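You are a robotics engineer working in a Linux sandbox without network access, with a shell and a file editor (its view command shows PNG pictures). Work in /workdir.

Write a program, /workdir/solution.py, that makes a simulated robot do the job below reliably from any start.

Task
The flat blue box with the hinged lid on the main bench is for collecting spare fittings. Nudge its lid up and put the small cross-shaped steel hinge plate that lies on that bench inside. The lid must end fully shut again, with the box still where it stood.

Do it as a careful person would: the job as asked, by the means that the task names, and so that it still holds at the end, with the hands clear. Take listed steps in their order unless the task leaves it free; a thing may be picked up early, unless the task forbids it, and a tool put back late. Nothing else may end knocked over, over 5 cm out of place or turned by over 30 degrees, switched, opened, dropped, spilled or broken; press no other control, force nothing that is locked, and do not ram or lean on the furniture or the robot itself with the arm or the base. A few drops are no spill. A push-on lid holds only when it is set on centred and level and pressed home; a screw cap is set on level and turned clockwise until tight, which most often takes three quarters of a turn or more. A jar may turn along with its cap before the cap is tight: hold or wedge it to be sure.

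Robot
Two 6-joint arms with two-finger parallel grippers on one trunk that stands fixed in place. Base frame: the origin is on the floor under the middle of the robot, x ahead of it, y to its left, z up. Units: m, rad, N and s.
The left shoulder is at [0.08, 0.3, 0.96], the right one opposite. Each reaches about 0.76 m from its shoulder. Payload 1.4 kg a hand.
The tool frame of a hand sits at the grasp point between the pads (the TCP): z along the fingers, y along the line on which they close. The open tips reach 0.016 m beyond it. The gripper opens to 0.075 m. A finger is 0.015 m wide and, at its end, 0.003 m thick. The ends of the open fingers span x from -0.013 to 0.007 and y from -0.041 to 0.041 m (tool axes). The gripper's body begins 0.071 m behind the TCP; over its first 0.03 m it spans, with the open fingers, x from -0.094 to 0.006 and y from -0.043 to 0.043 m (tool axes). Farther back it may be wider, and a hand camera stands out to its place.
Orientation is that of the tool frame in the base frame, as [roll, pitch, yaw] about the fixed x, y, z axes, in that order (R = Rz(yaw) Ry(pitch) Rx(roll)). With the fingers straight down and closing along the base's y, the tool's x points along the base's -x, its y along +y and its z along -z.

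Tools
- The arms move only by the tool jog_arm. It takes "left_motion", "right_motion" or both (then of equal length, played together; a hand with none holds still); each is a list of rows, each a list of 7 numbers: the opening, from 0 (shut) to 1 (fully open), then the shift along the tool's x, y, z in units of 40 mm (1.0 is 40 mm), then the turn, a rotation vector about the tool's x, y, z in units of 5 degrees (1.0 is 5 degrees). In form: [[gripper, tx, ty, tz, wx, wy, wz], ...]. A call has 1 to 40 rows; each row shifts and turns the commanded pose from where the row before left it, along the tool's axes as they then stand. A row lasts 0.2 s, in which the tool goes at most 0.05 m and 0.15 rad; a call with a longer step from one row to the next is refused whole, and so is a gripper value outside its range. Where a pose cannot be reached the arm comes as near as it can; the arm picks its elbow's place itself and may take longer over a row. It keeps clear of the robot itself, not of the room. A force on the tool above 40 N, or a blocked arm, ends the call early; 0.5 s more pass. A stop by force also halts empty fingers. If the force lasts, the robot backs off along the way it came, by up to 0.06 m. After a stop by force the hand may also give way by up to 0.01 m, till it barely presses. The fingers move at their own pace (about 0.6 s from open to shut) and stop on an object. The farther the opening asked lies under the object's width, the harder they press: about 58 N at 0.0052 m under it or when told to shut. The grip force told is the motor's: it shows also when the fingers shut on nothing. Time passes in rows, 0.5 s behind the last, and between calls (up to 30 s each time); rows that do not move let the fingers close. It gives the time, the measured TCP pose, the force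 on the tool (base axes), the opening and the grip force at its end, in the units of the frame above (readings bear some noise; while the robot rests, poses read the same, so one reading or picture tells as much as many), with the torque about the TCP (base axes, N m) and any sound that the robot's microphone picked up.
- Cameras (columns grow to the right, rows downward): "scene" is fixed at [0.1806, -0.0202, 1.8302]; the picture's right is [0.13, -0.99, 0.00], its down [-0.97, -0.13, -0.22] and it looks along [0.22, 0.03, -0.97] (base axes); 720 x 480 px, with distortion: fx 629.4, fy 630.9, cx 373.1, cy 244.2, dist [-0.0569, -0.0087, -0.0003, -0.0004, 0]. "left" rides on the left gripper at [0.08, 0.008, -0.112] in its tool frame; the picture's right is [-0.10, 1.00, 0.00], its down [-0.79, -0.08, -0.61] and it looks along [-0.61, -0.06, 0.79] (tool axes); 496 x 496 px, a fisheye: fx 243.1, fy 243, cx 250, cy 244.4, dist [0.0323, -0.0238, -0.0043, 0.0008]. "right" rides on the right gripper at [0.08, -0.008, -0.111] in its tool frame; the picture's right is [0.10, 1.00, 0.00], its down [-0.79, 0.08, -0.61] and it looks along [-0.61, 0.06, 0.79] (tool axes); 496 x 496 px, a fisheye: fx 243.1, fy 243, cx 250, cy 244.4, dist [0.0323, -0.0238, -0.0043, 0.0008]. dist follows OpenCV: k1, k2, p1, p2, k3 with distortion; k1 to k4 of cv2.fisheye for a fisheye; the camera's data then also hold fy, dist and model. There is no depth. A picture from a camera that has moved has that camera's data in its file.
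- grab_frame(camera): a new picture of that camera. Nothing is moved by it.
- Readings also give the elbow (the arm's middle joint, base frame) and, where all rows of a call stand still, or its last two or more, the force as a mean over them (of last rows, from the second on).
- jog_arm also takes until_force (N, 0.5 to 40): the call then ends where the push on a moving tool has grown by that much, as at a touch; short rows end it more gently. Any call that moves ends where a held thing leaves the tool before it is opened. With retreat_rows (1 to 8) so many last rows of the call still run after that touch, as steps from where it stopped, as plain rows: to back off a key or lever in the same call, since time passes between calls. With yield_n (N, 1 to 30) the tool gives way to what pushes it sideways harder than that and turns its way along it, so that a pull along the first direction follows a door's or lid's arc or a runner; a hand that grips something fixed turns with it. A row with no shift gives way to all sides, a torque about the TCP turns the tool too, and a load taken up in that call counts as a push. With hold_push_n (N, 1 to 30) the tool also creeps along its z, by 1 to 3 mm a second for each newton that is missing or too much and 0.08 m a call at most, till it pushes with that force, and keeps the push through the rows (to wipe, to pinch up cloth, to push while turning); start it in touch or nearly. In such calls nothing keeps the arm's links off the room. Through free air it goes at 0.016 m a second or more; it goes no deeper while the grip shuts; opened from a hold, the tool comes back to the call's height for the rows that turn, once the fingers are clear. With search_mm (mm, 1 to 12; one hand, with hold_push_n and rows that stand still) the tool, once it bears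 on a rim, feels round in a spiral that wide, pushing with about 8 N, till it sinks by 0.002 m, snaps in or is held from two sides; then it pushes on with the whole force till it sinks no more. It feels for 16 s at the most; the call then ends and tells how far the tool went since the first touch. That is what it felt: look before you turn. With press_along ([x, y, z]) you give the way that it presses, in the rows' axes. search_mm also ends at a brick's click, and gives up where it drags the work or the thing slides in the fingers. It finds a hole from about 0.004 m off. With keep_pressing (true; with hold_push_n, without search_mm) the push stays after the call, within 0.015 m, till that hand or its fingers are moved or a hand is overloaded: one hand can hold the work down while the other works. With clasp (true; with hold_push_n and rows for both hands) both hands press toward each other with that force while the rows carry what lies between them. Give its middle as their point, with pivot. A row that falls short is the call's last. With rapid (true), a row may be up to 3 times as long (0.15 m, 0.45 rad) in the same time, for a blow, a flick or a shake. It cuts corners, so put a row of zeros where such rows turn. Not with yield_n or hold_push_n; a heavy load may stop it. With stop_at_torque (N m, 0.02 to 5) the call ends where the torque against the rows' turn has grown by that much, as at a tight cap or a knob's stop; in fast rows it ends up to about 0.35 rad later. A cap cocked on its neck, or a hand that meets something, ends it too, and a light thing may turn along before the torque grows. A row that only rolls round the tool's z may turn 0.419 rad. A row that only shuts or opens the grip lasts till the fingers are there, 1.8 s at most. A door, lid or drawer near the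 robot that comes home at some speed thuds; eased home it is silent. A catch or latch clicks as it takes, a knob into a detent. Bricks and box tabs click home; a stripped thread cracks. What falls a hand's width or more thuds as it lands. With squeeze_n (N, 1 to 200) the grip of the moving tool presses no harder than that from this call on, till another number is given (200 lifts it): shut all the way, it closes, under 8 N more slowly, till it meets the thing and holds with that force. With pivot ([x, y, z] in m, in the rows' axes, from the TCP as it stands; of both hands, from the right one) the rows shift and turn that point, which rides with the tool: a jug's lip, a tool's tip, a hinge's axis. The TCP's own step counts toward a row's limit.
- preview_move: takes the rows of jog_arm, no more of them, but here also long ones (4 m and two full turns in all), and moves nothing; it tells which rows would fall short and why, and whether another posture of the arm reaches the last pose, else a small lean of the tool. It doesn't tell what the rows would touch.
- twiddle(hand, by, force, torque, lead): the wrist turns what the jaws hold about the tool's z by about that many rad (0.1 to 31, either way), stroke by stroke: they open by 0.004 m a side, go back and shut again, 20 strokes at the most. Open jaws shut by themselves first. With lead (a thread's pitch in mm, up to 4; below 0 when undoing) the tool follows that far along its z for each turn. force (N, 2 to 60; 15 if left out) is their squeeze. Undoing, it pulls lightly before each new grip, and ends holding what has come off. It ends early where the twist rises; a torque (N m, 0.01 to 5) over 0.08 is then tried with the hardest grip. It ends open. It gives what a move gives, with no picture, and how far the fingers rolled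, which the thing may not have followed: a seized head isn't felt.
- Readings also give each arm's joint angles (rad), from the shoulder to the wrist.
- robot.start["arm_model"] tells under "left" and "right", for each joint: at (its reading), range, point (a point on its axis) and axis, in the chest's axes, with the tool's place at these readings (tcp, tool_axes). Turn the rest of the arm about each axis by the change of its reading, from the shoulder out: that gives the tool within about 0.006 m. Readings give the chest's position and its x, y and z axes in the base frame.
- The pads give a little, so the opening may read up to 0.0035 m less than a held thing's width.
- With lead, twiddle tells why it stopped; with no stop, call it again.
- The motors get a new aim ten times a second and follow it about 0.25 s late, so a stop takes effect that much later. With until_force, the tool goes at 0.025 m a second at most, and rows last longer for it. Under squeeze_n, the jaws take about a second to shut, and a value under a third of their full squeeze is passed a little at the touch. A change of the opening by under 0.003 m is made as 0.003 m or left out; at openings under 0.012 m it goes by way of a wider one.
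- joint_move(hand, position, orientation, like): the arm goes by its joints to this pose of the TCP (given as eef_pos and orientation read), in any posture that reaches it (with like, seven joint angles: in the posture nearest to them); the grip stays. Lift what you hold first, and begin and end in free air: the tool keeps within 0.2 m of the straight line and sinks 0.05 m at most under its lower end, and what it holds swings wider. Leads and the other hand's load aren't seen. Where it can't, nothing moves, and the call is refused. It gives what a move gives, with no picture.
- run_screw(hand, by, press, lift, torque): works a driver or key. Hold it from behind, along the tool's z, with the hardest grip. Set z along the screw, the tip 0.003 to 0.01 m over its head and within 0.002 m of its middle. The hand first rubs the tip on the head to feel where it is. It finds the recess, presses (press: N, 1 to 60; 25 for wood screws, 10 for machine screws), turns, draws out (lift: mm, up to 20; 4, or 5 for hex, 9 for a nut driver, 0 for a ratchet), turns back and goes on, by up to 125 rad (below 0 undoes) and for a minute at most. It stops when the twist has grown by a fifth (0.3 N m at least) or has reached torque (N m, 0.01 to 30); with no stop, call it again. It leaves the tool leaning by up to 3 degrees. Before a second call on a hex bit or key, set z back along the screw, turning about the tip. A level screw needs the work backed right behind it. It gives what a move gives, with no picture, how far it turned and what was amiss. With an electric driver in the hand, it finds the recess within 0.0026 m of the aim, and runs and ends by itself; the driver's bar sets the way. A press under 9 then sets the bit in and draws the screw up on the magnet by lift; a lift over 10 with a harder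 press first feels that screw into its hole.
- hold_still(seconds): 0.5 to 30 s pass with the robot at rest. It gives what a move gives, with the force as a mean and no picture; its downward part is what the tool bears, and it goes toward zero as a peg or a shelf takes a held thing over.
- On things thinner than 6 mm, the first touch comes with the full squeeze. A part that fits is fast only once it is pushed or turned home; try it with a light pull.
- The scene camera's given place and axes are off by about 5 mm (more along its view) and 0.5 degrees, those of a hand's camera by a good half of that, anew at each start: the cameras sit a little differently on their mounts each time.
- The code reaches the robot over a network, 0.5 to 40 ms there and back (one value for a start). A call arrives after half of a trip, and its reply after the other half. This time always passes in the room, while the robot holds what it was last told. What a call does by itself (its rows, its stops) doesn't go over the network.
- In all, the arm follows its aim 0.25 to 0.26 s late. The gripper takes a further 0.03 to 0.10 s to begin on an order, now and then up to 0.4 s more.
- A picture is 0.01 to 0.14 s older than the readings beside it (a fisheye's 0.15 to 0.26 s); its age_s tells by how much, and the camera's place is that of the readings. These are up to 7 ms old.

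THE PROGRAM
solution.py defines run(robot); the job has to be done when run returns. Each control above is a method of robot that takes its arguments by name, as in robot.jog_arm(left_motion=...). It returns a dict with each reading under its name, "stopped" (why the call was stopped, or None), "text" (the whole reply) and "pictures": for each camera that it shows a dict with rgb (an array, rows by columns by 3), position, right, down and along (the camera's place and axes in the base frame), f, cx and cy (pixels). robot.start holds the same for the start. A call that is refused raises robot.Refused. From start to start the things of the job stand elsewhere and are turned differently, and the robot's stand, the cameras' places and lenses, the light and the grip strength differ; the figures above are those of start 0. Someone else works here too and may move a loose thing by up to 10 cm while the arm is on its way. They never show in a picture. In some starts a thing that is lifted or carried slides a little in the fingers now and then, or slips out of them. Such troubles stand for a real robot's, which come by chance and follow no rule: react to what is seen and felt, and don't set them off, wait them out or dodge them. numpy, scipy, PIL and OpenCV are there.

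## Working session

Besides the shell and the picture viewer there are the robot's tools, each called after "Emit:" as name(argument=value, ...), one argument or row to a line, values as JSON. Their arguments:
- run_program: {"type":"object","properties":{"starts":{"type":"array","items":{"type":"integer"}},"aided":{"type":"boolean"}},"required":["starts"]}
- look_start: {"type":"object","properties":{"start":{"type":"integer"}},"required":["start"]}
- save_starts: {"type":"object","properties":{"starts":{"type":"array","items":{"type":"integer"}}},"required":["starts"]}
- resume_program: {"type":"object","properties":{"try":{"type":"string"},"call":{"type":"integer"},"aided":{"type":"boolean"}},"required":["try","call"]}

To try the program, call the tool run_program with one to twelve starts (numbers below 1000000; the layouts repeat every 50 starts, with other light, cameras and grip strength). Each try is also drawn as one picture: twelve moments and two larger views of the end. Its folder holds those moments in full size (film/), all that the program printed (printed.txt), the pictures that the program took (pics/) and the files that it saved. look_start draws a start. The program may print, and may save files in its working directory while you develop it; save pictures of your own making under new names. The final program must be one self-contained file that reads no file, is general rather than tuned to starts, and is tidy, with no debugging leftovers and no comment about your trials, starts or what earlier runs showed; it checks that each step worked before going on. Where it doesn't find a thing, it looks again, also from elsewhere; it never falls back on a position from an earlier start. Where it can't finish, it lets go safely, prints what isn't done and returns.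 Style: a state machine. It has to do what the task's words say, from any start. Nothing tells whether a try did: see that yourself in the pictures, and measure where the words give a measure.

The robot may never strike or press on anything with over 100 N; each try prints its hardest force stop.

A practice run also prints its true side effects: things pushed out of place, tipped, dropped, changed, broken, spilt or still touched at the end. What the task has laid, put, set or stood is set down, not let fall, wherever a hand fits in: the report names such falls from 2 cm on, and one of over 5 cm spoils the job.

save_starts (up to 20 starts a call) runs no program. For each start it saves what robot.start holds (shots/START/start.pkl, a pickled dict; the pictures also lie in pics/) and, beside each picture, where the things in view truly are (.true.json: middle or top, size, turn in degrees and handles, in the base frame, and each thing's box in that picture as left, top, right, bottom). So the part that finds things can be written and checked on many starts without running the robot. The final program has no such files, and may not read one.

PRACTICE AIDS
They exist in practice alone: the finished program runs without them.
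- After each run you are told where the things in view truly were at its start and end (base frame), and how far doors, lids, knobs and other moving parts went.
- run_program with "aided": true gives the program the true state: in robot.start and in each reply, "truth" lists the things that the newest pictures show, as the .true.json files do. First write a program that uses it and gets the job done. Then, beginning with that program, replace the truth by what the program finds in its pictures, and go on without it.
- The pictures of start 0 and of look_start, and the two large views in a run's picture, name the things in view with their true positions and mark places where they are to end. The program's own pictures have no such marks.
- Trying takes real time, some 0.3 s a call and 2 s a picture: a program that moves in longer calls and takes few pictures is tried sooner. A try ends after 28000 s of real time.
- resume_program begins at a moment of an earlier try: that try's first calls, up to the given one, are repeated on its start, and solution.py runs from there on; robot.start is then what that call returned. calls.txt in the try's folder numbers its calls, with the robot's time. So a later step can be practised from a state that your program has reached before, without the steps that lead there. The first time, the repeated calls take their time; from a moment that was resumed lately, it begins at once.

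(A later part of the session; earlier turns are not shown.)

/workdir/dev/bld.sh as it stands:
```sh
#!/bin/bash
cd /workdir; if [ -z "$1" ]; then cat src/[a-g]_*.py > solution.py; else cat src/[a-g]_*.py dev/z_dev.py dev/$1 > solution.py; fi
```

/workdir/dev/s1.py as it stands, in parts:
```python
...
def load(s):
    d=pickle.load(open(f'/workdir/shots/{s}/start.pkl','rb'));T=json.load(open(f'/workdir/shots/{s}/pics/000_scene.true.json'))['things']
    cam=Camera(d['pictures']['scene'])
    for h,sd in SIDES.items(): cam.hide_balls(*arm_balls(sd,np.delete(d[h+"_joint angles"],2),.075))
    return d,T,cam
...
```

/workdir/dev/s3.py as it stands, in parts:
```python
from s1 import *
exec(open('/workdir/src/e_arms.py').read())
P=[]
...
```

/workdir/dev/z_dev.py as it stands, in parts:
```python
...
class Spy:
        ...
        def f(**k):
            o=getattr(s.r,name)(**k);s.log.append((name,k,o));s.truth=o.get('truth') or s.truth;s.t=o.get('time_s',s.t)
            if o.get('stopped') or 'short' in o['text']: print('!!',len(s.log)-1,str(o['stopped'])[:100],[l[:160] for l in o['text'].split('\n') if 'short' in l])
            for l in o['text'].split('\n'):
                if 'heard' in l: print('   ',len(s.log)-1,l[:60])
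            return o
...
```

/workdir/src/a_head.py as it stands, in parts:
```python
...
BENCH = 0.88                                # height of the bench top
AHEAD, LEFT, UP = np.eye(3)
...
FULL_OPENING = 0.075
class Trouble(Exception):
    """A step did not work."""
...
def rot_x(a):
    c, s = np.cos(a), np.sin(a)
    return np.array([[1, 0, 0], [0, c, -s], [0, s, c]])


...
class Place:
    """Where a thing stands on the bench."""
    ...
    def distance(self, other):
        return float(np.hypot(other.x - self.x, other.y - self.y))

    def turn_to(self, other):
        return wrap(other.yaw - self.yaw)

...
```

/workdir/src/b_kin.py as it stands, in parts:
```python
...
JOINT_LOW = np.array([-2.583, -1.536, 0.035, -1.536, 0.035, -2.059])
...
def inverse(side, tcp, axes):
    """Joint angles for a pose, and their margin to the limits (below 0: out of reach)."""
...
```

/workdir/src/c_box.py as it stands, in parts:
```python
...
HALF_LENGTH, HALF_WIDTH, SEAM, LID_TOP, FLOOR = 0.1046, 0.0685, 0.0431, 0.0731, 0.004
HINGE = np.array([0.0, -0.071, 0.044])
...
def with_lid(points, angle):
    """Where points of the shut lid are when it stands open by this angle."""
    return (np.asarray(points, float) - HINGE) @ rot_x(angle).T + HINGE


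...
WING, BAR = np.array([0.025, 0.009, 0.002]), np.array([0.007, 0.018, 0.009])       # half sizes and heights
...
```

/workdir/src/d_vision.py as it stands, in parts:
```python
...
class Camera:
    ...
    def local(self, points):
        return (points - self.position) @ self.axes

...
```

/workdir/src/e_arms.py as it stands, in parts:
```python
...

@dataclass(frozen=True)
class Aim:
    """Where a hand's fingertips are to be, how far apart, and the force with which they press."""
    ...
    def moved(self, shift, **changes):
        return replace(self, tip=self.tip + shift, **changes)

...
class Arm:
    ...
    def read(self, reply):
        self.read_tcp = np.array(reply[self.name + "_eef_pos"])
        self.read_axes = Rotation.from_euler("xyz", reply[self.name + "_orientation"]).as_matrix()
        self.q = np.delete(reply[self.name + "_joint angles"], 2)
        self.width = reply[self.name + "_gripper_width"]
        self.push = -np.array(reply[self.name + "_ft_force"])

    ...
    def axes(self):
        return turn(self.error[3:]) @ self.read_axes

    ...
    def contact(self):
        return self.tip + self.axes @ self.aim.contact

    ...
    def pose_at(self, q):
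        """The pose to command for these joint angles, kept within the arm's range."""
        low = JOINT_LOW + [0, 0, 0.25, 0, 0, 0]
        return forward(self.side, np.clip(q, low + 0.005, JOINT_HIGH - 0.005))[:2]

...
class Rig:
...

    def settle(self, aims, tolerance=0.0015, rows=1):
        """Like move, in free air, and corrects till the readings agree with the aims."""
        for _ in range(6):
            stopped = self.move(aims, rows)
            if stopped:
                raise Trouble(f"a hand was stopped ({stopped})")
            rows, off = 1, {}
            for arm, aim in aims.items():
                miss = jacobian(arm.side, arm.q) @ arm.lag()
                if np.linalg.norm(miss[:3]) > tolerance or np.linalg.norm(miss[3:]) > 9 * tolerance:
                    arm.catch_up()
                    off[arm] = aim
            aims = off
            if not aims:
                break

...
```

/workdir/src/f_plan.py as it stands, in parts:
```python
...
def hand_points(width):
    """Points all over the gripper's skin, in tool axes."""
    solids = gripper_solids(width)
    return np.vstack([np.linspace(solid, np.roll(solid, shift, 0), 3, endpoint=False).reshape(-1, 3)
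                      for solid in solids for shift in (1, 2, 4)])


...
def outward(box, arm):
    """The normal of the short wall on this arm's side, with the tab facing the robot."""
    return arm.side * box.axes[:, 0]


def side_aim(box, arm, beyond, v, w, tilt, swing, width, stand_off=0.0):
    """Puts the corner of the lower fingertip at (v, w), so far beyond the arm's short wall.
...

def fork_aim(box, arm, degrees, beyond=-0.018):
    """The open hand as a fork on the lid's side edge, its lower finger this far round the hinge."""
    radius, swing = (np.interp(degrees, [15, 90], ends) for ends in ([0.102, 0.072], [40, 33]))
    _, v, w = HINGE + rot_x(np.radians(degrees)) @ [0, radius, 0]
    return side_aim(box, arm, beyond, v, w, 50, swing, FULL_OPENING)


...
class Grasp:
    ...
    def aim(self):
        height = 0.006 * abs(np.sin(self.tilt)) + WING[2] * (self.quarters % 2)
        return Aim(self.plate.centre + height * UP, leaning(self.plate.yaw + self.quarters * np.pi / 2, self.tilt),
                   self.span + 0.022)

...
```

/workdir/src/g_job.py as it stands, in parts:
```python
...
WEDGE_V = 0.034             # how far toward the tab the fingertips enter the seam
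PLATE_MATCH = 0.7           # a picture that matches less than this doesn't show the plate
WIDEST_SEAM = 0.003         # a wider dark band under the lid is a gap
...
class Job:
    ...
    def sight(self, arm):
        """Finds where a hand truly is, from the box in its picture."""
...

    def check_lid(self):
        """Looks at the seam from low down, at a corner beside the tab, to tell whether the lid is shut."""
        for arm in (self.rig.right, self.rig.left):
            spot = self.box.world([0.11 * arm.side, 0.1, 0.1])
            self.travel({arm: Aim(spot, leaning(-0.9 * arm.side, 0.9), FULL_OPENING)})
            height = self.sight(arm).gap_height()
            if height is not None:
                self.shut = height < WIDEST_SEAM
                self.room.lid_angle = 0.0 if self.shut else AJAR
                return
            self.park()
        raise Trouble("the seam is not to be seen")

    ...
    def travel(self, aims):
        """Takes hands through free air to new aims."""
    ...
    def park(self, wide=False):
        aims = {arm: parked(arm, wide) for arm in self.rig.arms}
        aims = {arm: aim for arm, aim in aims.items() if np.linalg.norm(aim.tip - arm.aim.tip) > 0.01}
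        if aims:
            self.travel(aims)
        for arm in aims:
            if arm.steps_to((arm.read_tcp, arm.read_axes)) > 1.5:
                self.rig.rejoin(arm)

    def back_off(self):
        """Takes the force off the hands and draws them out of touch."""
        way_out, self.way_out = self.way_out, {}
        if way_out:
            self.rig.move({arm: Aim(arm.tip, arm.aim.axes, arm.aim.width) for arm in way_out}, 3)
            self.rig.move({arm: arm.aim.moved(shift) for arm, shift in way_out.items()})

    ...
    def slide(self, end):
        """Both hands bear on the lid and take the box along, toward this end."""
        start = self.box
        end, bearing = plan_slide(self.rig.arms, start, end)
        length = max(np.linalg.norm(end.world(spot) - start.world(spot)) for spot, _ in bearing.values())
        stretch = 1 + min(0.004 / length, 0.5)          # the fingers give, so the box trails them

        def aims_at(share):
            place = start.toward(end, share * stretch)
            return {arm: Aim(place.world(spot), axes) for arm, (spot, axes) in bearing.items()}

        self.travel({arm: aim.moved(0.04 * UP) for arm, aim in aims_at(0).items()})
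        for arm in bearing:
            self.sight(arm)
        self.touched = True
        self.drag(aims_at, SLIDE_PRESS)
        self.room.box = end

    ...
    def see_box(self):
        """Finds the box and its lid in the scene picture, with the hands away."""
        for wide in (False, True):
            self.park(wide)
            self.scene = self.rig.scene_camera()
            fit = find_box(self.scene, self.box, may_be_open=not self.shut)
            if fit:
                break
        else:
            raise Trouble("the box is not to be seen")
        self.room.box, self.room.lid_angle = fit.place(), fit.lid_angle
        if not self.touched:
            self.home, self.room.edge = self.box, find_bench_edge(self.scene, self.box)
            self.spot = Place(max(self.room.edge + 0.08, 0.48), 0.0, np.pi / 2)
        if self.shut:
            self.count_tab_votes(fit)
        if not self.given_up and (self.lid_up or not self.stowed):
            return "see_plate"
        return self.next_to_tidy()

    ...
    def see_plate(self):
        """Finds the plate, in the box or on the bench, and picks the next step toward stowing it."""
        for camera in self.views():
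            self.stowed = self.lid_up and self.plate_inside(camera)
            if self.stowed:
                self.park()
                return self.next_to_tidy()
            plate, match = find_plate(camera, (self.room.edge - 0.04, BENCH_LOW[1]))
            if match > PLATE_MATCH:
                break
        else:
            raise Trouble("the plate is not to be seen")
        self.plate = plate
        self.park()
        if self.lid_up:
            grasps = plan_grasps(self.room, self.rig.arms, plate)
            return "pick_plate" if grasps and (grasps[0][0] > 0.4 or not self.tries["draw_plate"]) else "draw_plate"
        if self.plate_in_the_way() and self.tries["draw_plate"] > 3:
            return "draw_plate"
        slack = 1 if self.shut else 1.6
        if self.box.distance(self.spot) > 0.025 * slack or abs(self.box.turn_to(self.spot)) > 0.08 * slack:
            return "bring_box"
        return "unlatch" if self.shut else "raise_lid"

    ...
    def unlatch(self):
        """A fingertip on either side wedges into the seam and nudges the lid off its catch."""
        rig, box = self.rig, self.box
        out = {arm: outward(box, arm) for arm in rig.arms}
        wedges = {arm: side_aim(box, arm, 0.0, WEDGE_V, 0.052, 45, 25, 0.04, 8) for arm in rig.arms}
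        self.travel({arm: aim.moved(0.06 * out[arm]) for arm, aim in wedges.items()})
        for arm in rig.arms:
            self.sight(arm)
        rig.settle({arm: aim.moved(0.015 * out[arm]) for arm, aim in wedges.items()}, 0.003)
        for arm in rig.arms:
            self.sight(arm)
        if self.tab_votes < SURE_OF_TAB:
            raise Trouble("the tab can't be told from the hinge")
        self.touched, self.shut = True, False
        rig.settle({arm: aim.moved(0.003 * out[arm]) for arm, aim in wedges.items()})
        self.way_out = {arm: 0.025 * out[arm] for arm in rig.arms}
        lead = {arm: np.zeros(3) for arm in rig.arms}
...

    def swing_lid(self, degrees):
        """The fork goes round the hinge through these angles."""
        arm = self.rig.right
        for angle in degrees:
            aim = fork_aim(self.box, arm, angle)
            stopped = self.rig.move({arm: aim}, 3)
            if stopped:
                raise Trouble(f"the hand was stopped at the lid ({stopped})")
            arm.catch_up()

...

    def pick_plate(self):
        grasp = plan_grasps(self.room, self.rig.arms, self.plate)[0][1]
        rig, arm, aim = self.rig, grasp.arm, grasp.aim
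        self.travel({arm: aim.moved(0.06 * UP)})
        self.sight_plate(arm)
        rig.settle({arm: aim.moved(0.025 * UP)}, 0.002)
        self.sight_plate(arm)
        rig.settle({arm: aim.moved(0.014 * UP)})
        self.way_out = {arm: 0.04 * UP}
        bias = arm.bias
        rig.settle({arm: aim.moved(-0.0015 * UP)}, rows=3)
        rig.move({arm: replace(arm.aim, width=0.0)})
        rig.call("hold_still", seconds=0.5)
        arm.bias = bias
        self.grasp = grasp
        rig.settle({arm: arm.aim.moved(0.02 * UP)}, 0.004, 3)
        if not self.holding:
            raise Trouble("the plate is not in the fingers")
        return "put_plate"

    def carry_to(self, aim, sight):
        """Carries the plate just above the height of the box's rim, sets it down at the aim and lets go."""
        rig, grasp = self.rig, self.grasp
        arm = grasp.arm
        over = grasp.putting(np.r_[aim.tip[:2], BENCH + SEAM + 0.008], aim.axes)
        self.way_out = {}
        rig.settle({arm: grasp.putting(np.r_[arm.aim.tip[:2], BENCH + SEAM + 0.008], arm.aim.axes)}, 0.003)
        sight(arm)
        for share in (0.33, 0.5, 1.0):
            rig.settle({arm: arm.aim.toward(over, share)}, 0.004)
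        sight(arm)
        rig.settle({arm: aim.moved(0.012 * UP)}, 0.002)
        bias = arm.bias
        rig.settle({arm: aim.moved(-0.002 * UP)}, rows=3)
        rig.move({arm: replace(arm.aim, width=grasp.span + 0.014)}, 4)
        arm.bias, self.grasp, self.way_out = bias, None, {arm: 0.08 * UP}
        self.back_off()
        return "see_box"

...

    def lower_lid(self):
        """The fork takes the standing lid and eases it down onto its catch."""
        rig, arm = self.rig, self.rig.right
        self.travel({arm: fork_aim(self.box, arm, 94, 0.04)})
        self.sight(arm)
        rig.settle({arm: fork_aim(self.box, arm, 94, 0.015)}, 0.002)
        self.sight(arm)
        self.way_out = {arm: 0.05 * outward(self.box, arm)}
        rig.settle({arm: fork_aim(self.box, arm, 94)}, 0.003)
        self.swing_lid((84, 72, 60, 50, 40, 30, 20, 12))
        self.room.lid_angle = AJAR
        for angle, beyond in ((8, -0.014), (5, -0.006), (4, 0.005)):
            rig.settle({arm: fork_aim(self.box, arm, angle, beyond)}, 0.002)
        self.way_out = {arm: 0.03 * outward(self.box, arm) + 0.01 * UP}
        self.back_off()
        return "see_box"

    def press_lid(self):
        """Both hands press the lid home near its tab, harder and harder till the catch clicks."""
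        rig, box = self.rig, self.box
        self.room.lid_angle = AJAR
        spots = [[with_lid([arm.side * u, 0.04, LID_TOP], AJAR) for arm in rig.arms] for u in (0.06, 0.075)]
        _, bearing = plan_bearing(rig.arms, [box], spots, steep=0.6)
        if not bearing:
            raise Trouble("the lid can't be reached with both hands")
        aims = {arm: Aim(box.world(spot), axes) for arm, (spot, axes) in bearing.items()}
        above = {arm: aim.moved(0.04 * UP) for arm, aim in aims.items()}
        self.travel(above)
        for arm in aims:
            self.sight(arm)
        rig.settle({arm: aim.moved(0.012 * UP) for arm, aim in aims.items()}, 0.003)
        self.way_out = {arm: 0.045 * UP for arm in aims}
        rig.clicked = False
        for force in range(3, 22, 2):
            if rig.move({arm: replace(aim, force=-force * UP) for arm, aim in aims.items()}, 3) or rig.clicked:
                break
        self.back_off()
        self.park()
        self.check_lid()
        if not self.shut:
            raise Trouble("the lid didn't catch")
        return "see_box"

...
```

View /workdir/runs/063_start72/film.png

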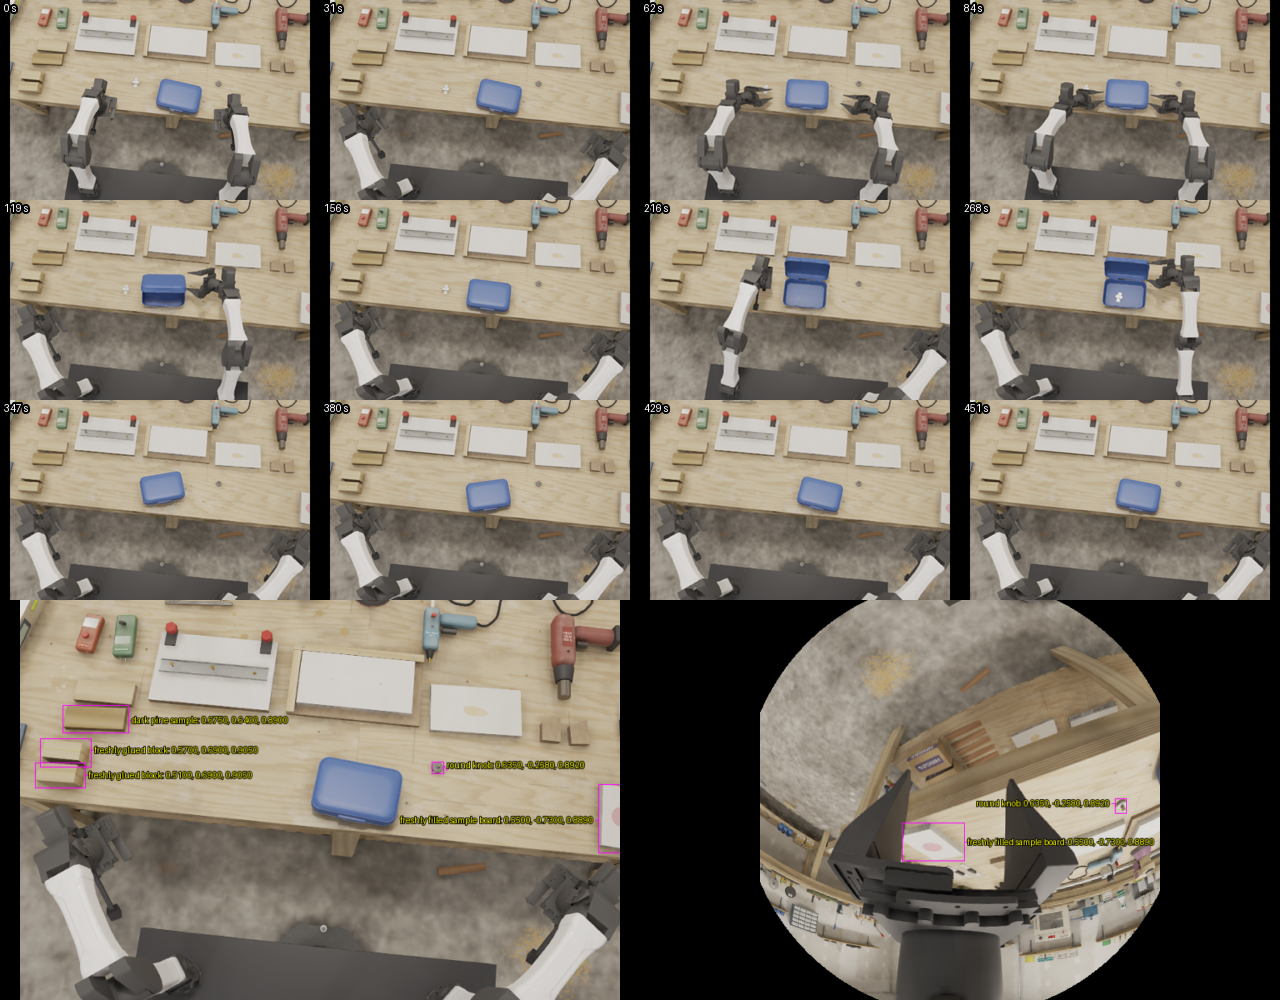

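```bash
cd /workdir; sed -n '17,33p;41,58p;73,94p;100,108p;121,152p;161,174p' runs/063_start72/printed.txt | cut -c5-120; cat dev/g10.py | cut -c1-220
```

```text
 58 (540 -1 -267.7) -0.0 | [104 37 55] p[-5 1 0] w40 | [-103 35 52] p[5 4 -1] w40
 59 (540 -1 -267.7) -0.0 | [102 35 57] p[-8 -6 -0] w40 | [-102 35 52] p[9 -2 -0] w40
 60 (540 -1 -267.7) -0.0 | [100 32 62] p[-12 -4 -2] w40 | [-100 35 53] p[13 1 -1] w40
 61 (540 -1 -267.7) -0.0 | [99 31 62] p[-13 0 -4] w40 | [-100 32 55] p[13 -3 -2] w40
 62 (540 -1 -267.7) -0.0 | [101 32 56] p[-13 -0 -4] w40 | [-100 30 52] p[13 -0 -6] w40
 63 (540 -1 -267.7) -0.0 | [102 33 48] p[-14 -0 -5] w40 | [-102 32 46] p[14 -1 -5] w40
 64 (541 -1 -267.7) 0.1 | [102 31 45] p[-14 0 -6] w40 | [-102 30 44] p[13 1 -6] w40
 65 (541 -1 -267.7) 0.1 | [102 28 44] p[-14 0 -6] w39 | [-102 28 43] p[12 1 -8] w39
 66 (541 -1 -267.7) 0.1 | [102 28 44] p[-16 0 -8] w39 | [-102 30 44] p[15 3 -6] w39
 67 (541 -1 -267.7) 0.1 | [102 31 44] p[-14 4 -7] w39 | [-102 31 43] p[14 4 -8] w39
 68 (541 -1 -267.7) 0.1 | [102 39 45] p[-15 4 -4] w39 | [-101 37 44] p[17 7 -5] w39
 69 (541 -1 -267.7) 0.1 | [101 40 45] p[-19 -3 -4] w39 | [-101 40 44] p[16 -0 -4] w39
 70 (541 -1 -267.7) 0.1 | [100 41 45] p[-19 -7 -4] w40 | [-100 42 45] p[21 -0 -4] w39
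 71 (541 -1 -267.7) 4.7 | [99 39 47] p[-21 -4 -3] w40 | [-98 40 46] p[21 -7 -4] w40
 72 (542 -1 -267.7) 3.8 | [99 38 49] p[-15 -6 -1] w40 | [-97 37 49] p[13 -6 -1] w40
 73 (542 -1 -267.1) 4.9 | [100 36 50] p[-8 -0 1] w40 | [-98 35 50] p[7 2 -1] w40
 74 (543 -1 -267.1) 5.1 | [101 35 50] p[-0 -3 -0] w40 | [-100 34 50] p[1 -1 1] w40
 86 (543 0 -267.1) 2.6 | [-108 31 40] p[1 6 -1] w75
 87 (543 0 -267.1) 2.6 | [-105 32 40] p[1 1 -0] w75
 88 (543 0 -267.1) 2.6 | [-105 30 41] p[1 4 1] w75
 89 (542 1 -267.1) 2.6 | [-103 31 40] p[1 4 1] w75
 90 (542 2 -267.7) 2.6 | [-103 31 45] p[2 7 1] w75
 91 (542 3 -267.7) 2.6 | [-99 32 47] p[1 4 1] w75
 92 (543 6 -268.3) 2.6 | [-95 32 47] p[1 2 2] w75
 93 (543 7 -268.3) 2.8 | [-95 33 48] p[1 -0 4] w75
 94 (543 7 -268.3) 4.2 | [-95 31 50] p[-0 -1 3] w75
 95 (544 11 -268.3) 6.9 | [-91 31 56] p[1 1 4] w75
 96 (544 15 -269.4) 11.4 | [-87 30 64] p[1 5 3] w75
 97 (545 16 -268.9) 24.3 | [-86 22 85] p[1 -2 3] w75
 98 (545 17 -268.9) 39.8 | [-86 8 108] p[-1 -10 2] w75
 99 (551 17 -265.4) 43.2 | [-86 -11 110] p[0 -9 1] w75
 100 (552 17 -264.9) 52.6 | [-87 -28 119] p[-1 -14 4] w75
 101 (552 17 -264.2) 60.7 | [-85 -43 120] p[-1 -15 3] w75
 102 (553 17 -263.7) 52.7 | [-86 -48 93] p[-1 0 -1] w75
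 103 (557 16 -261.4) 40.3 | [-86 -46 82] p[0 -1 -1] w75
 134 (535 -11 88.3) 2.6 | [-110 28 40] p[1 0 -0] w75
 135 (535 -11 88.3) 2.6 | [-107 30 40] p[2 -2 -1] w75
 136 (535 -9 87.7) 2.6 | [-104 31 39] p[2 0 -1] w75
 137 (535 -7 87.1) 2.6 | [-102 32 40] p[2 2 2] w75
 138 (535 -7 87.1) 2.6 | [-102 32 40] p[0 1 1] w75
 139 (535 -7 87.1) 2.6 | [-103 34 41] p[-0 -1 3] w75
 140 (535 -7 87.1) 2.6 | [-103 33 43] p[0 0 2] w75
 141 (535 -7 87.1) 2.6 | [-103 28 47] p[0 1 2] w75
 142 (535 -7 87.1) 2.6 | [-101 31 48] p[0 -1 2] w75
 143 (536 -4 86.6) 2.7 | [-98 32 49] p[2 1 4] w75
 144 (536 -2 86.6) 4.3 | [-95 31 51] p[-0 -1 2] w75
 145 (538 3 86.6) 7.4 | [-90 31 57] p[1 0 2] w75
 146 (539 7 86.0) 11.0 | [-86 28 63] p[1 1 3] w75
 147 (540 8 86.6) 22.0 | [-86 21 82] p[0 -0 2] w75
 148 (540 9 86.6) 40.7 | [-85 6 110] p[-1 -8 2] w75
 149 (544 10 89.4) 42.4 | [-84 -9 110] p[0 -7 2] w75
 150 (546 9 -269.4) 52.5 | [-86 -27 119] p[-1 -9 2] w75
 151 (546 9 -269.4) 60.4 | [-88 -44 118] p[-0 -9 2] w75
 152 (546 9 -269.4) 68.8 | [-87 -56 121] p[-1 -14 3] w75
 153 (546 9 -269.4) 78.9 | [-86 -66 117] p[0 -14 3] w75
 154 (546 9 -269.4) 105.0 | [-86 -75 116] p[0 -10 2] w75
 155 (546 9 -269.4) 105.0 | [-87 -76 117] p[0 -7 2] w75
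 170 (546 9 -269.4) 105.0 | [203 -13 5] p[-0 4 -5] w58
 171 (546 9 -269.4) 105.0 | [203 -13 5] p[1 4 -8] w58
 172 (546 9 -269.4) 105.0 | [203 -12 5] p[-1 -2 -6] w58
 173 (546 9 -269.4) 105.0 | [203 -12 5] p[-0 -3 -6] w58
 174 (546 9 -269.4) 105.0 | [203 -12 4] p[-2 -5 -7] w58
 175 (546 9 -269.4) 105.0 | [203 -12 4] p[-2 -6 -8] w58
 176 (546 9 -269.4) 105.0 | [201 -13 4] p[1 2 -10] w35
 178 (546 9 -269.4) 105.0 | [201 -11 14] p[-2 -4 2] w35
 179 (546 9 -269.4) 105.0 | [202 -11 18] p[1 7 -1] w35
 215 (546 10 -269.4) 104.4 | [-90 -58 81] p[1 -7 1] w75
 216 (546 10 -269.4) 103.8 | [-87 -57 76] p[1 -8 1] w75
 217 (546 10 -269.4) 104.1 | [-87 -57 76] p[1 -4 0] w75
 218 (545 11 -269.4) 105.0 | [-87 -57 73] p[-0 2 -0] w75
 219 (545 11 -269.4) 105.0 | [-88 -55 72] p[2 -8 -0] w75
 220 (545 11 -269.4) 105.0 | [-89 -60 81] p[1 -4 -1] w75
 221 (546 11 -269.4) 105.0 | [-87 -70 136] p[1 2 -4] w75
 222 (546 11 -269.4) 105.0 | [-89 -49 132] p[2 11 -6] w75
 223 (546 11 -269.4) 105.0 | [-88 -45 131] p[1 12 -4] w75
 224 (546 11 -269.4) 105.0 | [-88 -45 131] p[1 12 -5] w75
 225 (546 11 -269.4) 105.0 | [-88 -45 131] p[1 12 -4] w75
 226 (546 11 -269.4) 105.0 | [-88 -45 131] p[1 11 -4] w75
 227 (546 11 -269.4) 105.0 | [-87 -45 131] p[2 11 -5] w75
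 228 (546 11 -269.4) 105.0 | [-87 -45 131] p[1 12 -5] w75
 229 (546 11 -269.4) 105.0 | [-87 -45 131] p[1 12 -4] w75
 230 (546 11 -269.4) 105.0 | [-87 -45 131] p[1 12 -4] w75
 231 (546 11 -269.4) 105.0 | [-87 -45 131] p[2 11 -5] w75
 232 (546 11 -269.4) 105.0 | [-87 -45 131] p[1 12 -6] w75
 233 (546 11 -269.4) 105.0 | [-87 -45 131] p[3 11 -4] w75
 234 (546 11 -269.4) 105.0 | [-87 -45 131] p[2 12 -4] w75
 235 (546 11 -269.4) 105.0 | [-87 -45 131] p[3 12 -5] w75
 236 (546 11 -269.4) 105.0 | [-87 -45 131] p[1 12 -5] w75
 237 (546 11 -269.4) 105.0 | [-87 -45 131] p[2 11 -6] w75
 238 (546 11 -269.4) 105.0 | [-87 -45 131] p[1 12 -5] w75
 239 (546 11 -269.4) 105.0 | [-87 -45 131] p[2 12 -5] w75
 240 (546 11 -269.4) 105.0 | [-87 -45 131] p[2 12 -5] w75
 241 (546 11 -269.4) 105.0 | [-87 -45 131] p[1 11 -6] w75
 242 (546 11 -269.4) 105.0 | [-87 -45 131] p[2 12 -5] w75
 243 (546 11 -269.4) 105.0 | [-87 -45 131] p[2 12 -5] w75
 244 (546 11 -269.4) 105.0 | [-87 -45 131] p[1 12 -6] w75
 245 (546 11 -269.4) 105.0 | [-87 -45 131] p[2 12 -5] w75
 246 (546 11 -269.4) 105.0 | [-87 -45 131] p[1 11 -5] w75
 261 (545 12 -269.4) 105.0 | [-88 -57 76] p[-0 5 1] w75
 262 (545 12 -269.4) 105.0 | [-88 -55 68] p[0 5 0] w75
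 263 (545 12 -269.4) 105.0 | [-87 -57 71] p[0 1 2] w75
 264 (545 12 -269.4) 105.0 | [-87 -60 75] p[-0 5 2] w75
 265 (545 12 -268.9) 103.3 | [-87 -60 91] p[1 -5 0] w75
 266 (545 12 -269.4) 105.0 | [-88 -64 86] p[0 -2 0] w75
 267 (545 12 -269.4) 105.0 | [-88 -65 129] p[-1 8 -1] w75
 268 (544 13 -268.9) 104.0 | [-87 -50 123] p[1 11 -2] w75
 269 (544 13 -268.9) 95.4 | [-89 -31 123] p[1 10 -3] w75
 270 (544 13 -268.9) 88.4 | [-89 -18 123] p[1 12 -3] w75
 271 (544 17 -268.3) 80.0 | [-84 -2 118] p[3 3 -6] w75
 272 (565 23 -255.5) 45.0 | [-81 19 93] p[1 0 -2] w75
 273 (568 25 -253.7) 2.6 | [-87 32 49] p[-0 3 -1] w75
 274 (568 25 -253.7) 2.6 | [-87 28 57] p[-0 5 0] w75
import os
exec(''.join(open(f'/workdir/src/{f}').read() for f in sorted(os.listdir('/workdir/src')) if f.endswith('.py')))
def side_aim(box,side,corner,tilt,swing,width):
    out,back=side*box.axes[:,0],-box.axes[:,1]
    axes=frame(-out*np.sin(tilt)+np.cos(tilt)*(back*np.sin(swing)-UP*np.cos(swing)),-out)
    contact=np.array([.005,-np.sign(axes[:,1]@(back+UP))*(width/2+.0015),0])
    return Aim(box.world(corner)-axes@contact,axes,width,contact=contact)
def fingerpts(w,s):
    P=[]
    for z in np.arange(.016,-.046,-.002):
        for x in np.linspace(.006,-.006-(.016-z)*.97,8):
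            for t in(0,.003+(.016-z)*.34): P.append([x,s*(w/2+t),z])
    return np.array(P)
def lidrange(box,aim,side):
    """lid angles at which the lid lies free between the fingers"""
    s=np.sign(aim.contact[1]);lo,hi=[box.local(fingerpts(aim.width,k)@aim.axes.T+aim.tcp) for k in(s,-s)]
    def inside(P,a,wall):
        Q=with_lid(P,-a);m=(abs(Q[:,0])<HALF_LENGTH)&(abs(Q[:,1])<HALF_WIDTH)&(Q[:,2]>SEAM)&(Q[:,2]<LID_TOP)
        m&=np.hypot(np.maximum(abs(Q[:,0])-.081,0),np.maximum(abs(Q[:,1])-.045,0))<.0237
        cav=(abs(Q[:,0])<HALF_LENGTH-.004)&(abs(Q[:,1])<HALF_WIDTH-.004)&(Q[:,2]<LID_TOP-.005)
        return (m&~cav).any()
    A=np.arange(0,140,1.);l=[a for a in A if inside(lo,np.radians(a),1)];h=[a for a in A if inside(hi,np.radians(a),1)]
    return (max(l) if l else None,min(h) if h else None,max(h) if h else None)
if __name__=='__main__':
  for bx in(.47,.55):
    box=Place(bx,0,np.pi/2);print('box x',bx)
    for ang,r,dep in((0,.105,0),(15,.1,.018),(45,.09,.018),(70,.08,.018),(90,.075,.018)):
        for tilt in(50,60):
            o=[]
            for sw in(40,25,10,-5):
                c=HINGE+rot_x(np.radians(ang))@[0,r,0]+[-(HALF_LENGTH-dep),0,-.006*(ang==0)]
                a=side_aim(box,-1,c,np.radians(tilt),np.radians(sw),.075);q,m=inverse(-1,a.tcp,a.axes)
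                o.append('sw%d m%.2f low%.0f %s'%(sw,m,((hand_points(.075)@a.axes.T+a.tcp)[:,2].min()-BENCH)*1e3,lidrange(box,a,-1) if bx<.5 else ''))
            print(ang,tilt,' | '.join(o))
```

```bash
cd /workdir; python3 - <<'E'
import pickle,numpy as np
np.set_printoptions(precision=2,suppress=True,linewidth=200)
L=pickle.load(open('runs/063_start72/log.pkl','rb'))
for i in [96,97,98,99,100,101,102,103,147,148,149,150,152,154,206,213,215,218,220,221,222,230,246,247,248,249,267,268,270,271,272,273]:
    o=L[i][2]
    if 'right_eef_pos' in o: print(i,np.array(o['right_joint angles']),np.array(o['right_ft_force']),[l[:150] for l in o['text'].split('\n')[:2] if 'time_s' not in l and 'eef' not in l])
E
cat > dev/g12.py <<'E'
import os
exec(''.join(open(f'/workdir/src/{f}').read() for f in sorted(os.listdir('/workdir/src')) if f.endswith('.py')))
np.set_printoptions(precision=2,suppress=True,linewidth=200)
class A: side=-1
if __name__=='__main__':
  for bx in(.48,.52,.545):
    box=Place(bx,0,np.pi/2);print(bx)
    for d in(0,20,45,70,94):
        a=fork_aim(box,A,d);q,m=inverse(-1,a.tcp,a.axes);print(' ',d,q,'%.2f'%m,'low %.0f'%(((hand_points(.075)@a.axes.T+a.tcp)[:,2].min()-BENCH)*1e3))
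E
python3 dev/g12.py
```

```text
96 [0.08 0.6  0.   1.6  0.23 0.7  1.7 ] [ 5.1 -0.8 -3.3] []
97 [0.08 0.6  0.   1.51 0.31 0.7  1.7 ] [-2.3 -1.3 -2.6] []
98 [0.08 0.65 0.   1.33 0.47 0.7  1.7 ] [-9.7  0.2 -2.5] []
99 [0.08 0.74 0.   1.16 0.58 0.7  1.7 ] [-9.1 -0.9 -0.8] []
100 [0.08 0.85 0.   0.93 0.73 0.69 1.7 ] [-13.6   0.5  -3.8] []
101 [0.08 0.98 0.   0.68 0.86 0.69 1.7 ] [-14.8  -0.1  -2.8] []
102 [0.07 1.21 0.   0.33 1.09 0.69 1.69] [0.2 0.8 1. ] []
103 [0.07 1.25 0.   0.29 1.13 0.69 1.68] [-1.1 -0.3  0.8] []
147 [0.07 0.5  0.   1.7  0.18 0.75 1.79] [-0.3 -0.2 -2.4] []
148 [0.07 0.52 0.   1.56 0.3  0.76 1.78] [-7.8  0.9 -2. ] []
149 [0.07 0.6  0.   1.4  0.42 0.74 1.78] [-7.1  0.  -1.5] []
150 [0.06 0.69 0.   1.23 0.54 0.73 1.77] [-9.   1.1 -2.5] []
152 [0.05 0.85 0.   0.94 0.7  0.73 1.77] [-13.6   1.3  -3.1] []
154 [0.05 1.   0.   0.68 0.82 0.73 1.77] [-10.1   0.2  -2.1] []
206 [-0.    1.17  0.    0.35  1.09  0.7   1.57] [-4.3 -0.5  0.2] []
213 [0.04 1.23 0.   0.37 1.09 0.71 1.71] [ 8.3 -0.4 -1.3] []
215 [0.09 1.2  0.   0.36 1.06 0.75 1.76] [-7.4 -1.  -0.6] []
218 [0.09 1.21 0.   0.37 1.05 0.75 1.76] [2.1 0.3 0.1] []
220 [0.09 1.24 0.   0.28 1.08 0.76 1.76] [-3.9 -1.2  0.9] []
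221 [0.09 1.2  0.   0.19 1.04 0.75 1.76] [ 2.4 -1.2  3.5] []
222 [0.09 1.25 0.   0.06 1.22 0.75 1.7 ] [11.5 -1.6  6.2] []
230 [0.1  1.25 0.   0.06 1.24 0.75 1.71] [12.5 -1.   4.3] []
246 [0.1  1.25 0.   0.06 1.24 0.75 1.72] [11.2 -1.4  5.3] []
247 [0.03 1.24 0.   0.06 1.23 0.79 1.69] [10.1 -2.4  2.3] []
248 [-0.02  1.24  0.    0.07  1.24  0.78  1.67] [12.  -2.2  3.8] []
249 [-0.7   1.04  0.    0.1   1.52  1.62  0.08] [ 4.2 -3.1  4. ] []
267 [0.09 1.09 0.   0.42 0.94 0.75 1.76] [7.6 0.9 1. ] []
268 [0.1  0.93 0.   0.77 0.76 0.75 1.77] [11.2 -0.5  2. ] []
270 [0.1  0.69 0.   1.2  0.5  0.76 1.77] [12.5 -1.1  3.1] []
271 [0.11 0.62 0.   1.35 0.38 0.74 1.77] [ 3.4 -2.8  5.9] []
272 [0.12 0.58 0.   1.5  0.32 0.77 1.78] [ 0.4 -0.7  2. ] []
273 [0.12 0.6  0.   1.6  0.29 0.8  1.77] [3.2 0.5 0.8] []
0.48
  0 [ 0.11  0.35  2.07 -0.08  0.78  1.7 ] 0.36 low 18
  20 [0.11 0.31 1.97 0.08 0.77 1.69] 0.36 low 53
  45 [0.1  0.4  1.71 0.29 0.76 1.69] 0.37 low 83
  70 [0.09 0.54 1.44 0.47 0.75 1.68] 0.38 low 94
  94 [0.09 0.7  1.18 0.6  0.75 1.68] 0.38 low 90
0.52
  0 [ 0.1   0.48  1.88 -0.    0.77  1.68] 0.37 low 18
  20 [0.1  0.45 1.77 0.15 0.77 1.68] 0.38 low 53
  45 [0.09 0.55 1.49 0.38 0.76 1.68] 0.38 low 83
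  70 [0.09 0.72 1.16 0.58 0.75 1.67] 0.38 low 94
  94 [0.08 0.93 0.79 0.78 0.74 1.67] 0.27 low 90
0.545
  0 [0.1  0.56 1.74 0.05 0.76 1.68] 0.38 low 18
  20 [0.1  0.54 1.63 0.2  0.76 1.68] 0.38 low 53
  45 [0.09 0.65 1.33 0.44 0.75 1.67] 0.39 low 83
  70 [0.08 0.85 0.92 0.69 0.75 1.67] 0.34 low 94
  94 [0.08 1.21 0.24 1.04 0.74 1.67] -0.03 low 90
```

```bash
cd /workdir; cat > dev/g13.py <<'E'
import os
exec(''.join(open(f'/workdir/src/{f}').read() for f in sorted(os.listdir('/workdir/src')) if f.endswith('.py')))
np.set_printoptions(precision=2,suppress=True,linewidth=200)
class A: side=-1
def fingerpts(w,s):
    P=[]
    for z in np.arange(.016,-.066,-.002):
        for x in np.linspace(.006,-.006-min(.016-z,.06)*.97,12):
            for t in(0,.003+min(.016-z,.06)*.34): P.append([x,s*(w/2+t),z])
    return np.array(P)
def lidrange(box,aim):
    s=np.sign(aim.contact[1]);lo,hi=[box.local(fingerpts(aim.width,k)@aim.axes.T+aim.tcp) for k in(s,-s)]
    def inside(P,a):
        Q=with_lid(P,-a);top=LID_TOP-np.interp(HALF_LENGTH-abs(Q[:,0]),[0,.0028,.01,.038],[.012,.004,.0015,0])
        m=(abs(Q[:,0])<HALF_LENGTH)&(abs(Q[:,1])<HALF_WIDTH)&(Q[:,2]>SEAM)&(Q[:,2]<top)
        m&=np.hypot(np.maximum(abs(Q[:,0])-.081,0),np.maximum(abs(Q[:,1])-.045,0))<.0237
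        cav=(abs(Q[:,0])<HALF_LENGTH-.004)&(abs(Q[:,1])<HALF_WIDTH-.004)&(Q[:,2]<LID_TOP-.005)
        return (m&~cav).any()
    G=np.arange(0,150,1.);l=[a for a in G if inside(lo,np.radians(a))];h=[a for a in G if inside(hi,np.radians(a))]
    return (max(l) if l else -1,min(h) if h else -1)
def fk(box,deg,r,tilt,sw,so,beyond):
    _,v,w=HINGE+rot_x(np.radians(deg))@[0,r,0]
    return side_aim(box,A,beyond-.075*np.sin(np.radians(so)),v,w,tilt,sw,.075,so)
if __name__=='__main__':
  box=Place(.545,0,np.pi/2)
  for r in(.06,.075):
    for tilt in(50,65,75):
      for sw in(10,22,33):
        o=[]
        for so in(0,10,20):
            a=fk(box,94,r,tilt,sw,so,-.018);q,m=inverse(-1,a.tcp,a.axes)
            b=fk(box,94,r,tilt,sw,so,.03);q2,m2=inverse(-1,b.tcp,b.axes)
            o.append('so%d m%.2f/%.2f q2 %.2f low%.0f %s'%(so,m,m2,q[2],((hand_points(.075)@a.axes.T+a.tcp)[:,2].min()-BENCH)*1e3,'%.0f-%.0f'%lidrange(box,a)))
        print(r,tilt,sw,' | '.join(o))
E
python3 dev/g13.py
```

```text
0.06 50 10 so0 m-0.49/-0.54 q2 0.24 low76 99-120 | so10 m-0.12/-0.15 q2 0.24 low73 93-118 | so20 m-0.17/-0.07 q2 0.89 low69 82-116
0.06 50 22 so0 m-0.23/-0.27 q2 0.24 low77 100-113 | so10 m0.11/0.21 q2 0.73 low69 96-112 | so20 m-0.15/-0.06 q2 1.19 low61 85-110
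0.06 50 33 so0 m0.05/-0.03 q2 0.34 low78 101-107 | so10 m0.12/0.21 q2 1.06 low67 98-106 | so20 m-0.12/-0.05 q2 1.38 low56 89-104
0.06 65 10 so0 m-0.44/-0.54 q2 0.24 low46 101-121 | so10 m-0.02/-0.03 q2 0.51 low43 96-120 | so20 m-0.34/-0.23 q2 1.16 low40 83-117
0.06 65 22 so0 m-0.25/-0.35 q2 0.24 low49 104-115 | so10 m-0.01/0.13 q2 0.86 low41 101-114 | so20 m-0.31/-0.23 q2 1.29 low34 92-112
0.06 65 33 so0 m-0.09/-0.17 q2 0.24 low53 106-110 | so10 m0.01/0.12 q2 1.04 low42 106-108 | so20 m-0.28/-0.23 q2 1.37 low32 101-107
0.06 75 10 so0 m-0.39/-0.58 q2 0.24 low28 103-122 | so10 m-0.23/-0.05 q2 0.81 low25 99-121 | so20 m-0.55/-0.47 q2 1.27 low22 85-118
0.06 75 22 so0 m-0.27/-0.44 q2 0.24 low32 107-116 | so10 m-0.21/-0.06 q2 0.92 low25 107-115 | so20 m-0.51/-0.46 q2 1.30 low19 102-113
0.06 75 33 so0 m-0.16/-0.30 q2 0.24 low37 110-110 | so10 m-0.18/-0.07 q2 1.00 low28 113-109 | so20 m-0.48/-0.46 q2 1.30 low19 116-108
0.075 50 10 so0 m-0.55/-0.59 q2 0.24 low91 97-117 | so10 m-0.17/-0.20 q2 0.24 low88 93-115 | so20 m-0.17/-0.07 q2 0.81 low84 85-113
0.075 50 22 so0 m-0.28/-0.32 q2 0.24 low92 99-112 | so10 m0.11/0.16 q2 0.63 low84 95-110 | so20 m-0.15/-0.06 q2 1.14 low76 87-108
0.075 50 33 so0 m-0.04/-0.08 q2 0.24 low93 100-108 | so10 m0.12/0.21 q2 1.00 low82 97-106 | so20 m-0.12/-0.05 q2 1.34 low71 90-104
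0.075 65 10 so0 m-0.48/-0.58 q2 0.24 low61 99-118 | so10 m-0.02/-0.07 q2 0.30 low58 95-117 | so20 m-0.34/-0.23 q2 1.12 low55 86-115
0.075 65 22 so0 m-0.29/-0.39 q2 0.24 low64 101-113 | so10 m-0.01/0.13 q2 0.80 low56 99-112 | so20 m-0.31/-0.23 q2 1.26 low49 92-110
0.075 65 33 so0 m-0.12/-0.21 q2 0.24 low68 103-108 | so10 m0.01/0.12 q2 0.99 low57 103-107 | so20 m-0.28/-0.23 q2 1.35 low47 99-105
0.075 75 10 so0 m-0.43/-0.61 q2 0.24 low43 100-119 | so10 m-0.23/-0.05 q2 0.76 low40 98-118 | so20 m-0.55/-0.47 q2 1.24 low37 88-115
0.075 75 22 so0 m-0.30/-0.47 q2 0.24 low47 104-113 | so10 m-0.21/-0.06 q2 0.89 low40 103-113 | so20 m-0.51/-0.46 q2 1.28 low34 98-111
0.075 75 33 so0 m-0.19/-0.33 q2 0.24 low52 106-109 | so10 m-0.18/-0.07 q2 0.97 low43 108-108 | so20 m-0.48/-0.46 q2 1.29 low34 108-106
```

```bash
cd /workdir; cat > dev/g14.py <<'E'
exec(open('/workdir/dev/g13.py').read().split("if __name__")[0])
R=[]
for r in(.06,.08):
  for tilt in(15,22,30,37,44):
    for sw in(5,12,19,26,33):
      for so in(8,14,20,26,32,40):
        ms=[]
        for bx,be in((.545,-.018),(.545,.03),(.47,-.018),(.47,.03)):
            a=fk(Place(bx,0,np.pi/2),94,r,tilt,sw,so,be);ms.append(inverse(-1,a.tcp,a.axes)[1])
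        if min(ms)>.1:
            box=Place(.545,0,np.pi/2);a=fk(box,94,r,tilt,sw,so,-.018);lo,hi=lidrange(box,a)
            R.append((min(min(ms)/.25,(hi-lo)*r/.075/18),r,tilt,sw,so,np.array(ms),lo,hi,inverse(-1,a.tcp,a.axes)[0]))
for x in sorted(R,key=lambda x:-x[0])[:16]: print('%.2f'%x[0],*x[1:])
E
python3 dev/g14.py
```

```text
0.68 0.08 37 33 8 [0.19 0.27 0.17 0.26] 95.0 107.0 [0.14 0.84 0.85 0.7  1.02 1.87]
0.65 0.08 44 33 8 [0.19 0.28 0.17 0.27] 96.0 107.0 [0.11 0.87 0.88 0.61 0.89 1.87]
0.63 0.08 30 33 8 [0.18 0.26 0.16 0.25] 93.0 107.0 [0.17 0.84 0.79 0.79 1.16 1.88]
0.58 0.06 37 26 8 [0.18 0.21 0.16 0.26] 95.0 108.0 [0.13 0.98 0.65 0.89 1.01 1.88]
0.58 0.06 44 26 8 [0.18 0.22 0.16 0.27] 96.0 109.0 [0.11 0.98 0.72 0.78 0.88 1.88]
0.55 0.06 30 26 8 [0.14 0.17 0.15 0.24] 93.0 106.0 [0.16 1.01 0.52 1.02 1.14 1.89]
0.54 0.08 22 33 8 [0.16 0.24 0.14 0.22] 92.0 107.0 [0.21 0.86 0.68 0.91 1.32 1.89]
0.51 0.08 44 26 8 [0.15 0.13 0.16 0.27] 96.0 109.0 [0.11 1.03 0.55 0.9  0.88 1.88]
0.44 0.06 22 33 8 [0.16 0.24 0.14 0.22] 91.0 101.0 [0.21 0.82 0.84 0.8  1.32 1.9 ]
0.44 0.06 30 33 8 [0.18 0.26 0.16 0.25] 93.0 103.0 [0.17 0.81 0.92 0.69 1.16 1.88]
0.43 0.08 15 33 8 [0.13 0.22 0.11 0.19] 91.0 107.0 [0.25 0.93 0.5  1.06 1.46 1.92]
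0.43 0.06 15 33 8 [0.14 0.22 0.11 0.19] 90.0 100.0 [0.25 0.85 0.73 0.92 1.46 1.92]
0.40 0.06 37 33 8 [0.19 0.27 0.17 0.26] 95.0 104.0 [0.14 0.83 0.96 0.6  1.02 1.87]
0.40 0.06 44 33 8 [0.19 0.28 0.17 0.27] 97.0 106.0 [0.11 0.86 0.98 0.53 0.89 1.87]
```

```bash
cd /workdir; python3 - <<'E'
p='src/f_plan.py';s=open(p).read()
a=s.index("def fork_aim");b=s.index("@dataclass(frozen=True)\nclass Grasp")
s=s[:a]+'''def fork_aim(box, arm, degrees, beyond):
    """The open hand as a fork on the lid's side edge, its lower finger this far round the hinge."""
    radius, tilt, swing, stand_off = (np.interp(degrees, [15, 90], ends)
                                      for ends in ([0.102, 0.072], [50, 44], [40, 25], [0, 9]))
    _, v, w = HINGE + rot_x(np.radians(degrees)) @ [0, radius, 0]
    beyond -= FULL_OPENING * np.sin(np.radians(stand_off))
    return side_aim(box, arm, beyond, v, w, tilt, swing, FULL_OPENING, stand_off)


'''+s[b:]
s=s.replace("height = 0.006 * abs(np.sin(self.tilt)) + WING[2] * (self.quarters % 2)","height = 0.001 + 0.006 * abs(np.sin(self.tilt)) + WING[2] * (self.quarters % 2)")
open(p,'w').write(s)

p='src/e_arms.py';s=open(p).read()
s=s.replace('''        """The pose to command for these joint angles, kept within the arm's range."""
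        low = JOINT_LOW + [0, 0, 0.25, 0, 0, 0]
''','''        """The pose to command for these joint angles, kept within their range and short of a straight arm."""
        low = JOINT_LOW + [0, 0, 0.42, 0, 0, 0]
''')
s=s.replace('''    def settle(self, aims, tolerance=0.0015, rows=1):
        """Like move, in free air, and corrects till the readings agree with the aims."""
        for _ in range(6):''','''    def settle(self, aims, tolerance=0.0015, rows=1, tries=6):
        """Like move, and corrects till the readings agree with the aims."""
        for _ in range(tries):''')
open(p,'w').write(s)

p='src/g_job.py';s=open(p).read()
a=s.index("    def swing_lid");b=s.index("    def pick_plate")
s=s[:a]+'''    def forks(self, degrees, beyond):
        return {arm: fork_aim(self.box, arm, degrees, beyond) for arm in self.rig.arms}

    def fork_lid(self, way):
        """Both hands come in from the sides as forks, follow a list of (degrees, beyond) and draw out again."""
        rig, degrees = self.rig, way[0][0]
        self.travel(self.forks(max(degrees, 3), 0.06))
        self.sight_both()
        rig.settle(self.forks(degrees, 0.02), 0.003)
        self.sight_both()
        rig.settle(self.forks(degrees, 0.016), 0.002)
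        self.way_out = {arm: 0.05 * outward(self.box, arm) for arm in rig.arms}
        for degrees, beyond in way:
            rig.settle(self.forks(degrees, beyond), 0.003, rows=2, tries=2)
        self.back_off()
        return "see_box"

    def raise_lid(self):
        """The lower fingers slip up the walls into the gap and take the lid round to its stop."""
        self.check_lid()
        if self.shut:
            raise Trouble("the lid is still on its catch")
        entry = [(-3, 0.003), (-2, -0.002), (0, -0.005), (2, -0.007), (4, -0.01), (7, -0.014)]
        return self.fork_lid(entry + [(degrees, FORK_IN) for degrees in (*range(12, 96, 8), 96)])

    def lower_lid(self):
        """The forks take the standing lid and ease it down onto its catch."""
        leaving = [(7, -0.013), (4, -0.007), (2.5, -0.002), (2, 0.006)]
        return self.fork_lid([(96, 0.004)] + [(degrees, FORK_IN) for degrees in (96, *range(84, 11, -8))] + leaving)

'''+s[b:]
a=s.rindex("    def lower_lid");b=s.index("    def press_lid")
s=s[:a]+s[b:]
s=s.replace('''    def check_lid(self):''','''    def sight_both(self):
        for arm in self.rig.arms:
            self.sight(arm)

    def check_lid(self):''')
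s=s.replace('''        for arm in rig.arms:
            self.sight(arm)
''','''        self.sight_both()
''').replace('''        for arm in bearing:
            self.sight(arm)
''','''        self.sight_both()
''').replace('''        for arm in aims:
            self.sight(arm)
''','''        self.sight_both()
''')
s=s.replace("PLATE_MATCH = 0.7 ","FORK_IN = -0.018            # where the forks' tips are, from the lid's side edges\nPLATE_MATCH = 0.7 ")
s=s.replace("rig.settle({arm: aim.moved(-0.0015 * UP)}, rows=3)","rig.settle({arm: aim}, rows=3, tries=3)")
s=s.replace("rig.settle({arm: aim.moved(-0.002 * UP)}, rows=3)","rig.settle({arm: aim.moved(-0.001 * UP)}, rows=3, tries=3)")
s=s.replace("max(self.room.edge + 0.08, 0.48)","max(self.room.edge + 0.062, 0.48)")
s=s.replace('''        if self.box.distance(self.spot) > 0.025 * slack or abs(self.box.turn_to(self.spot)) > 0.08 * slack:
            return "bring_box"
''','''        miss = abs(self.box.x - self.spot.x), abs(self.box.y - self.spot.y), abs(self.box.turn_to(self.spot))
        if (miss > slack * np.array([0.014, 0.025, 0.07])).any():
            return "bring_box"
''')
open(p,'w').write(s)
E
python3 - <<'E'
exec(open('/workdir/dev/g13.py').read().split("if __name__")[0])
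for bx in(.47,.53):
  box=Place(bx,0,np.pi/2)
  for d in(12,28,44,60,76,84,96):
    a=fork_aim(box,A,d,-.018);print(bx,d,'%.2f %.2f'%(inverse(-1,a.tcp,a.axes)[1],inverse(-1,fork_aim(box,A,d,.06).tcp,a.axes)[1]),lidrange(box,a) if bx>.5 else '')
E
sed -i "s/^TRACE=.*/TRACE=('raise_lid','lower_lid')/" dev/x2.py; dev/bld.sh x2.py
```

```text
0.47 12 0.36 0.60 
0.47 28 0.32 0.56 
0.47 44 0.27 0.49 
0.47 60 0.22 0.43 
0.47 76 0.17 0.37 
0.47 84 0.15 0.34 
0.47 96 0.13 0.32 
0.53 12 0.38 0.60 (np.float64(18.0), np.float64(39.0))
0.53 28 0.33 0.54 (np.float64(32.0), np.float64(58.0))
0.53 44 0.28 0.48 (np.float64(46.0), np.float64(73.0))
0.53 60 0.23 0.42 (np.float64(60.0), np.float64(85.0))
0.53 76 0.19 0.36 (np.float64(76.0), np.float64(97.0))
0.53 84 0.16 0.33 (np.float64(84.0), np.float64(103.0))
0.53 96 0.15 0.26 (np.float64(97.0), np.float64(110.0))
```

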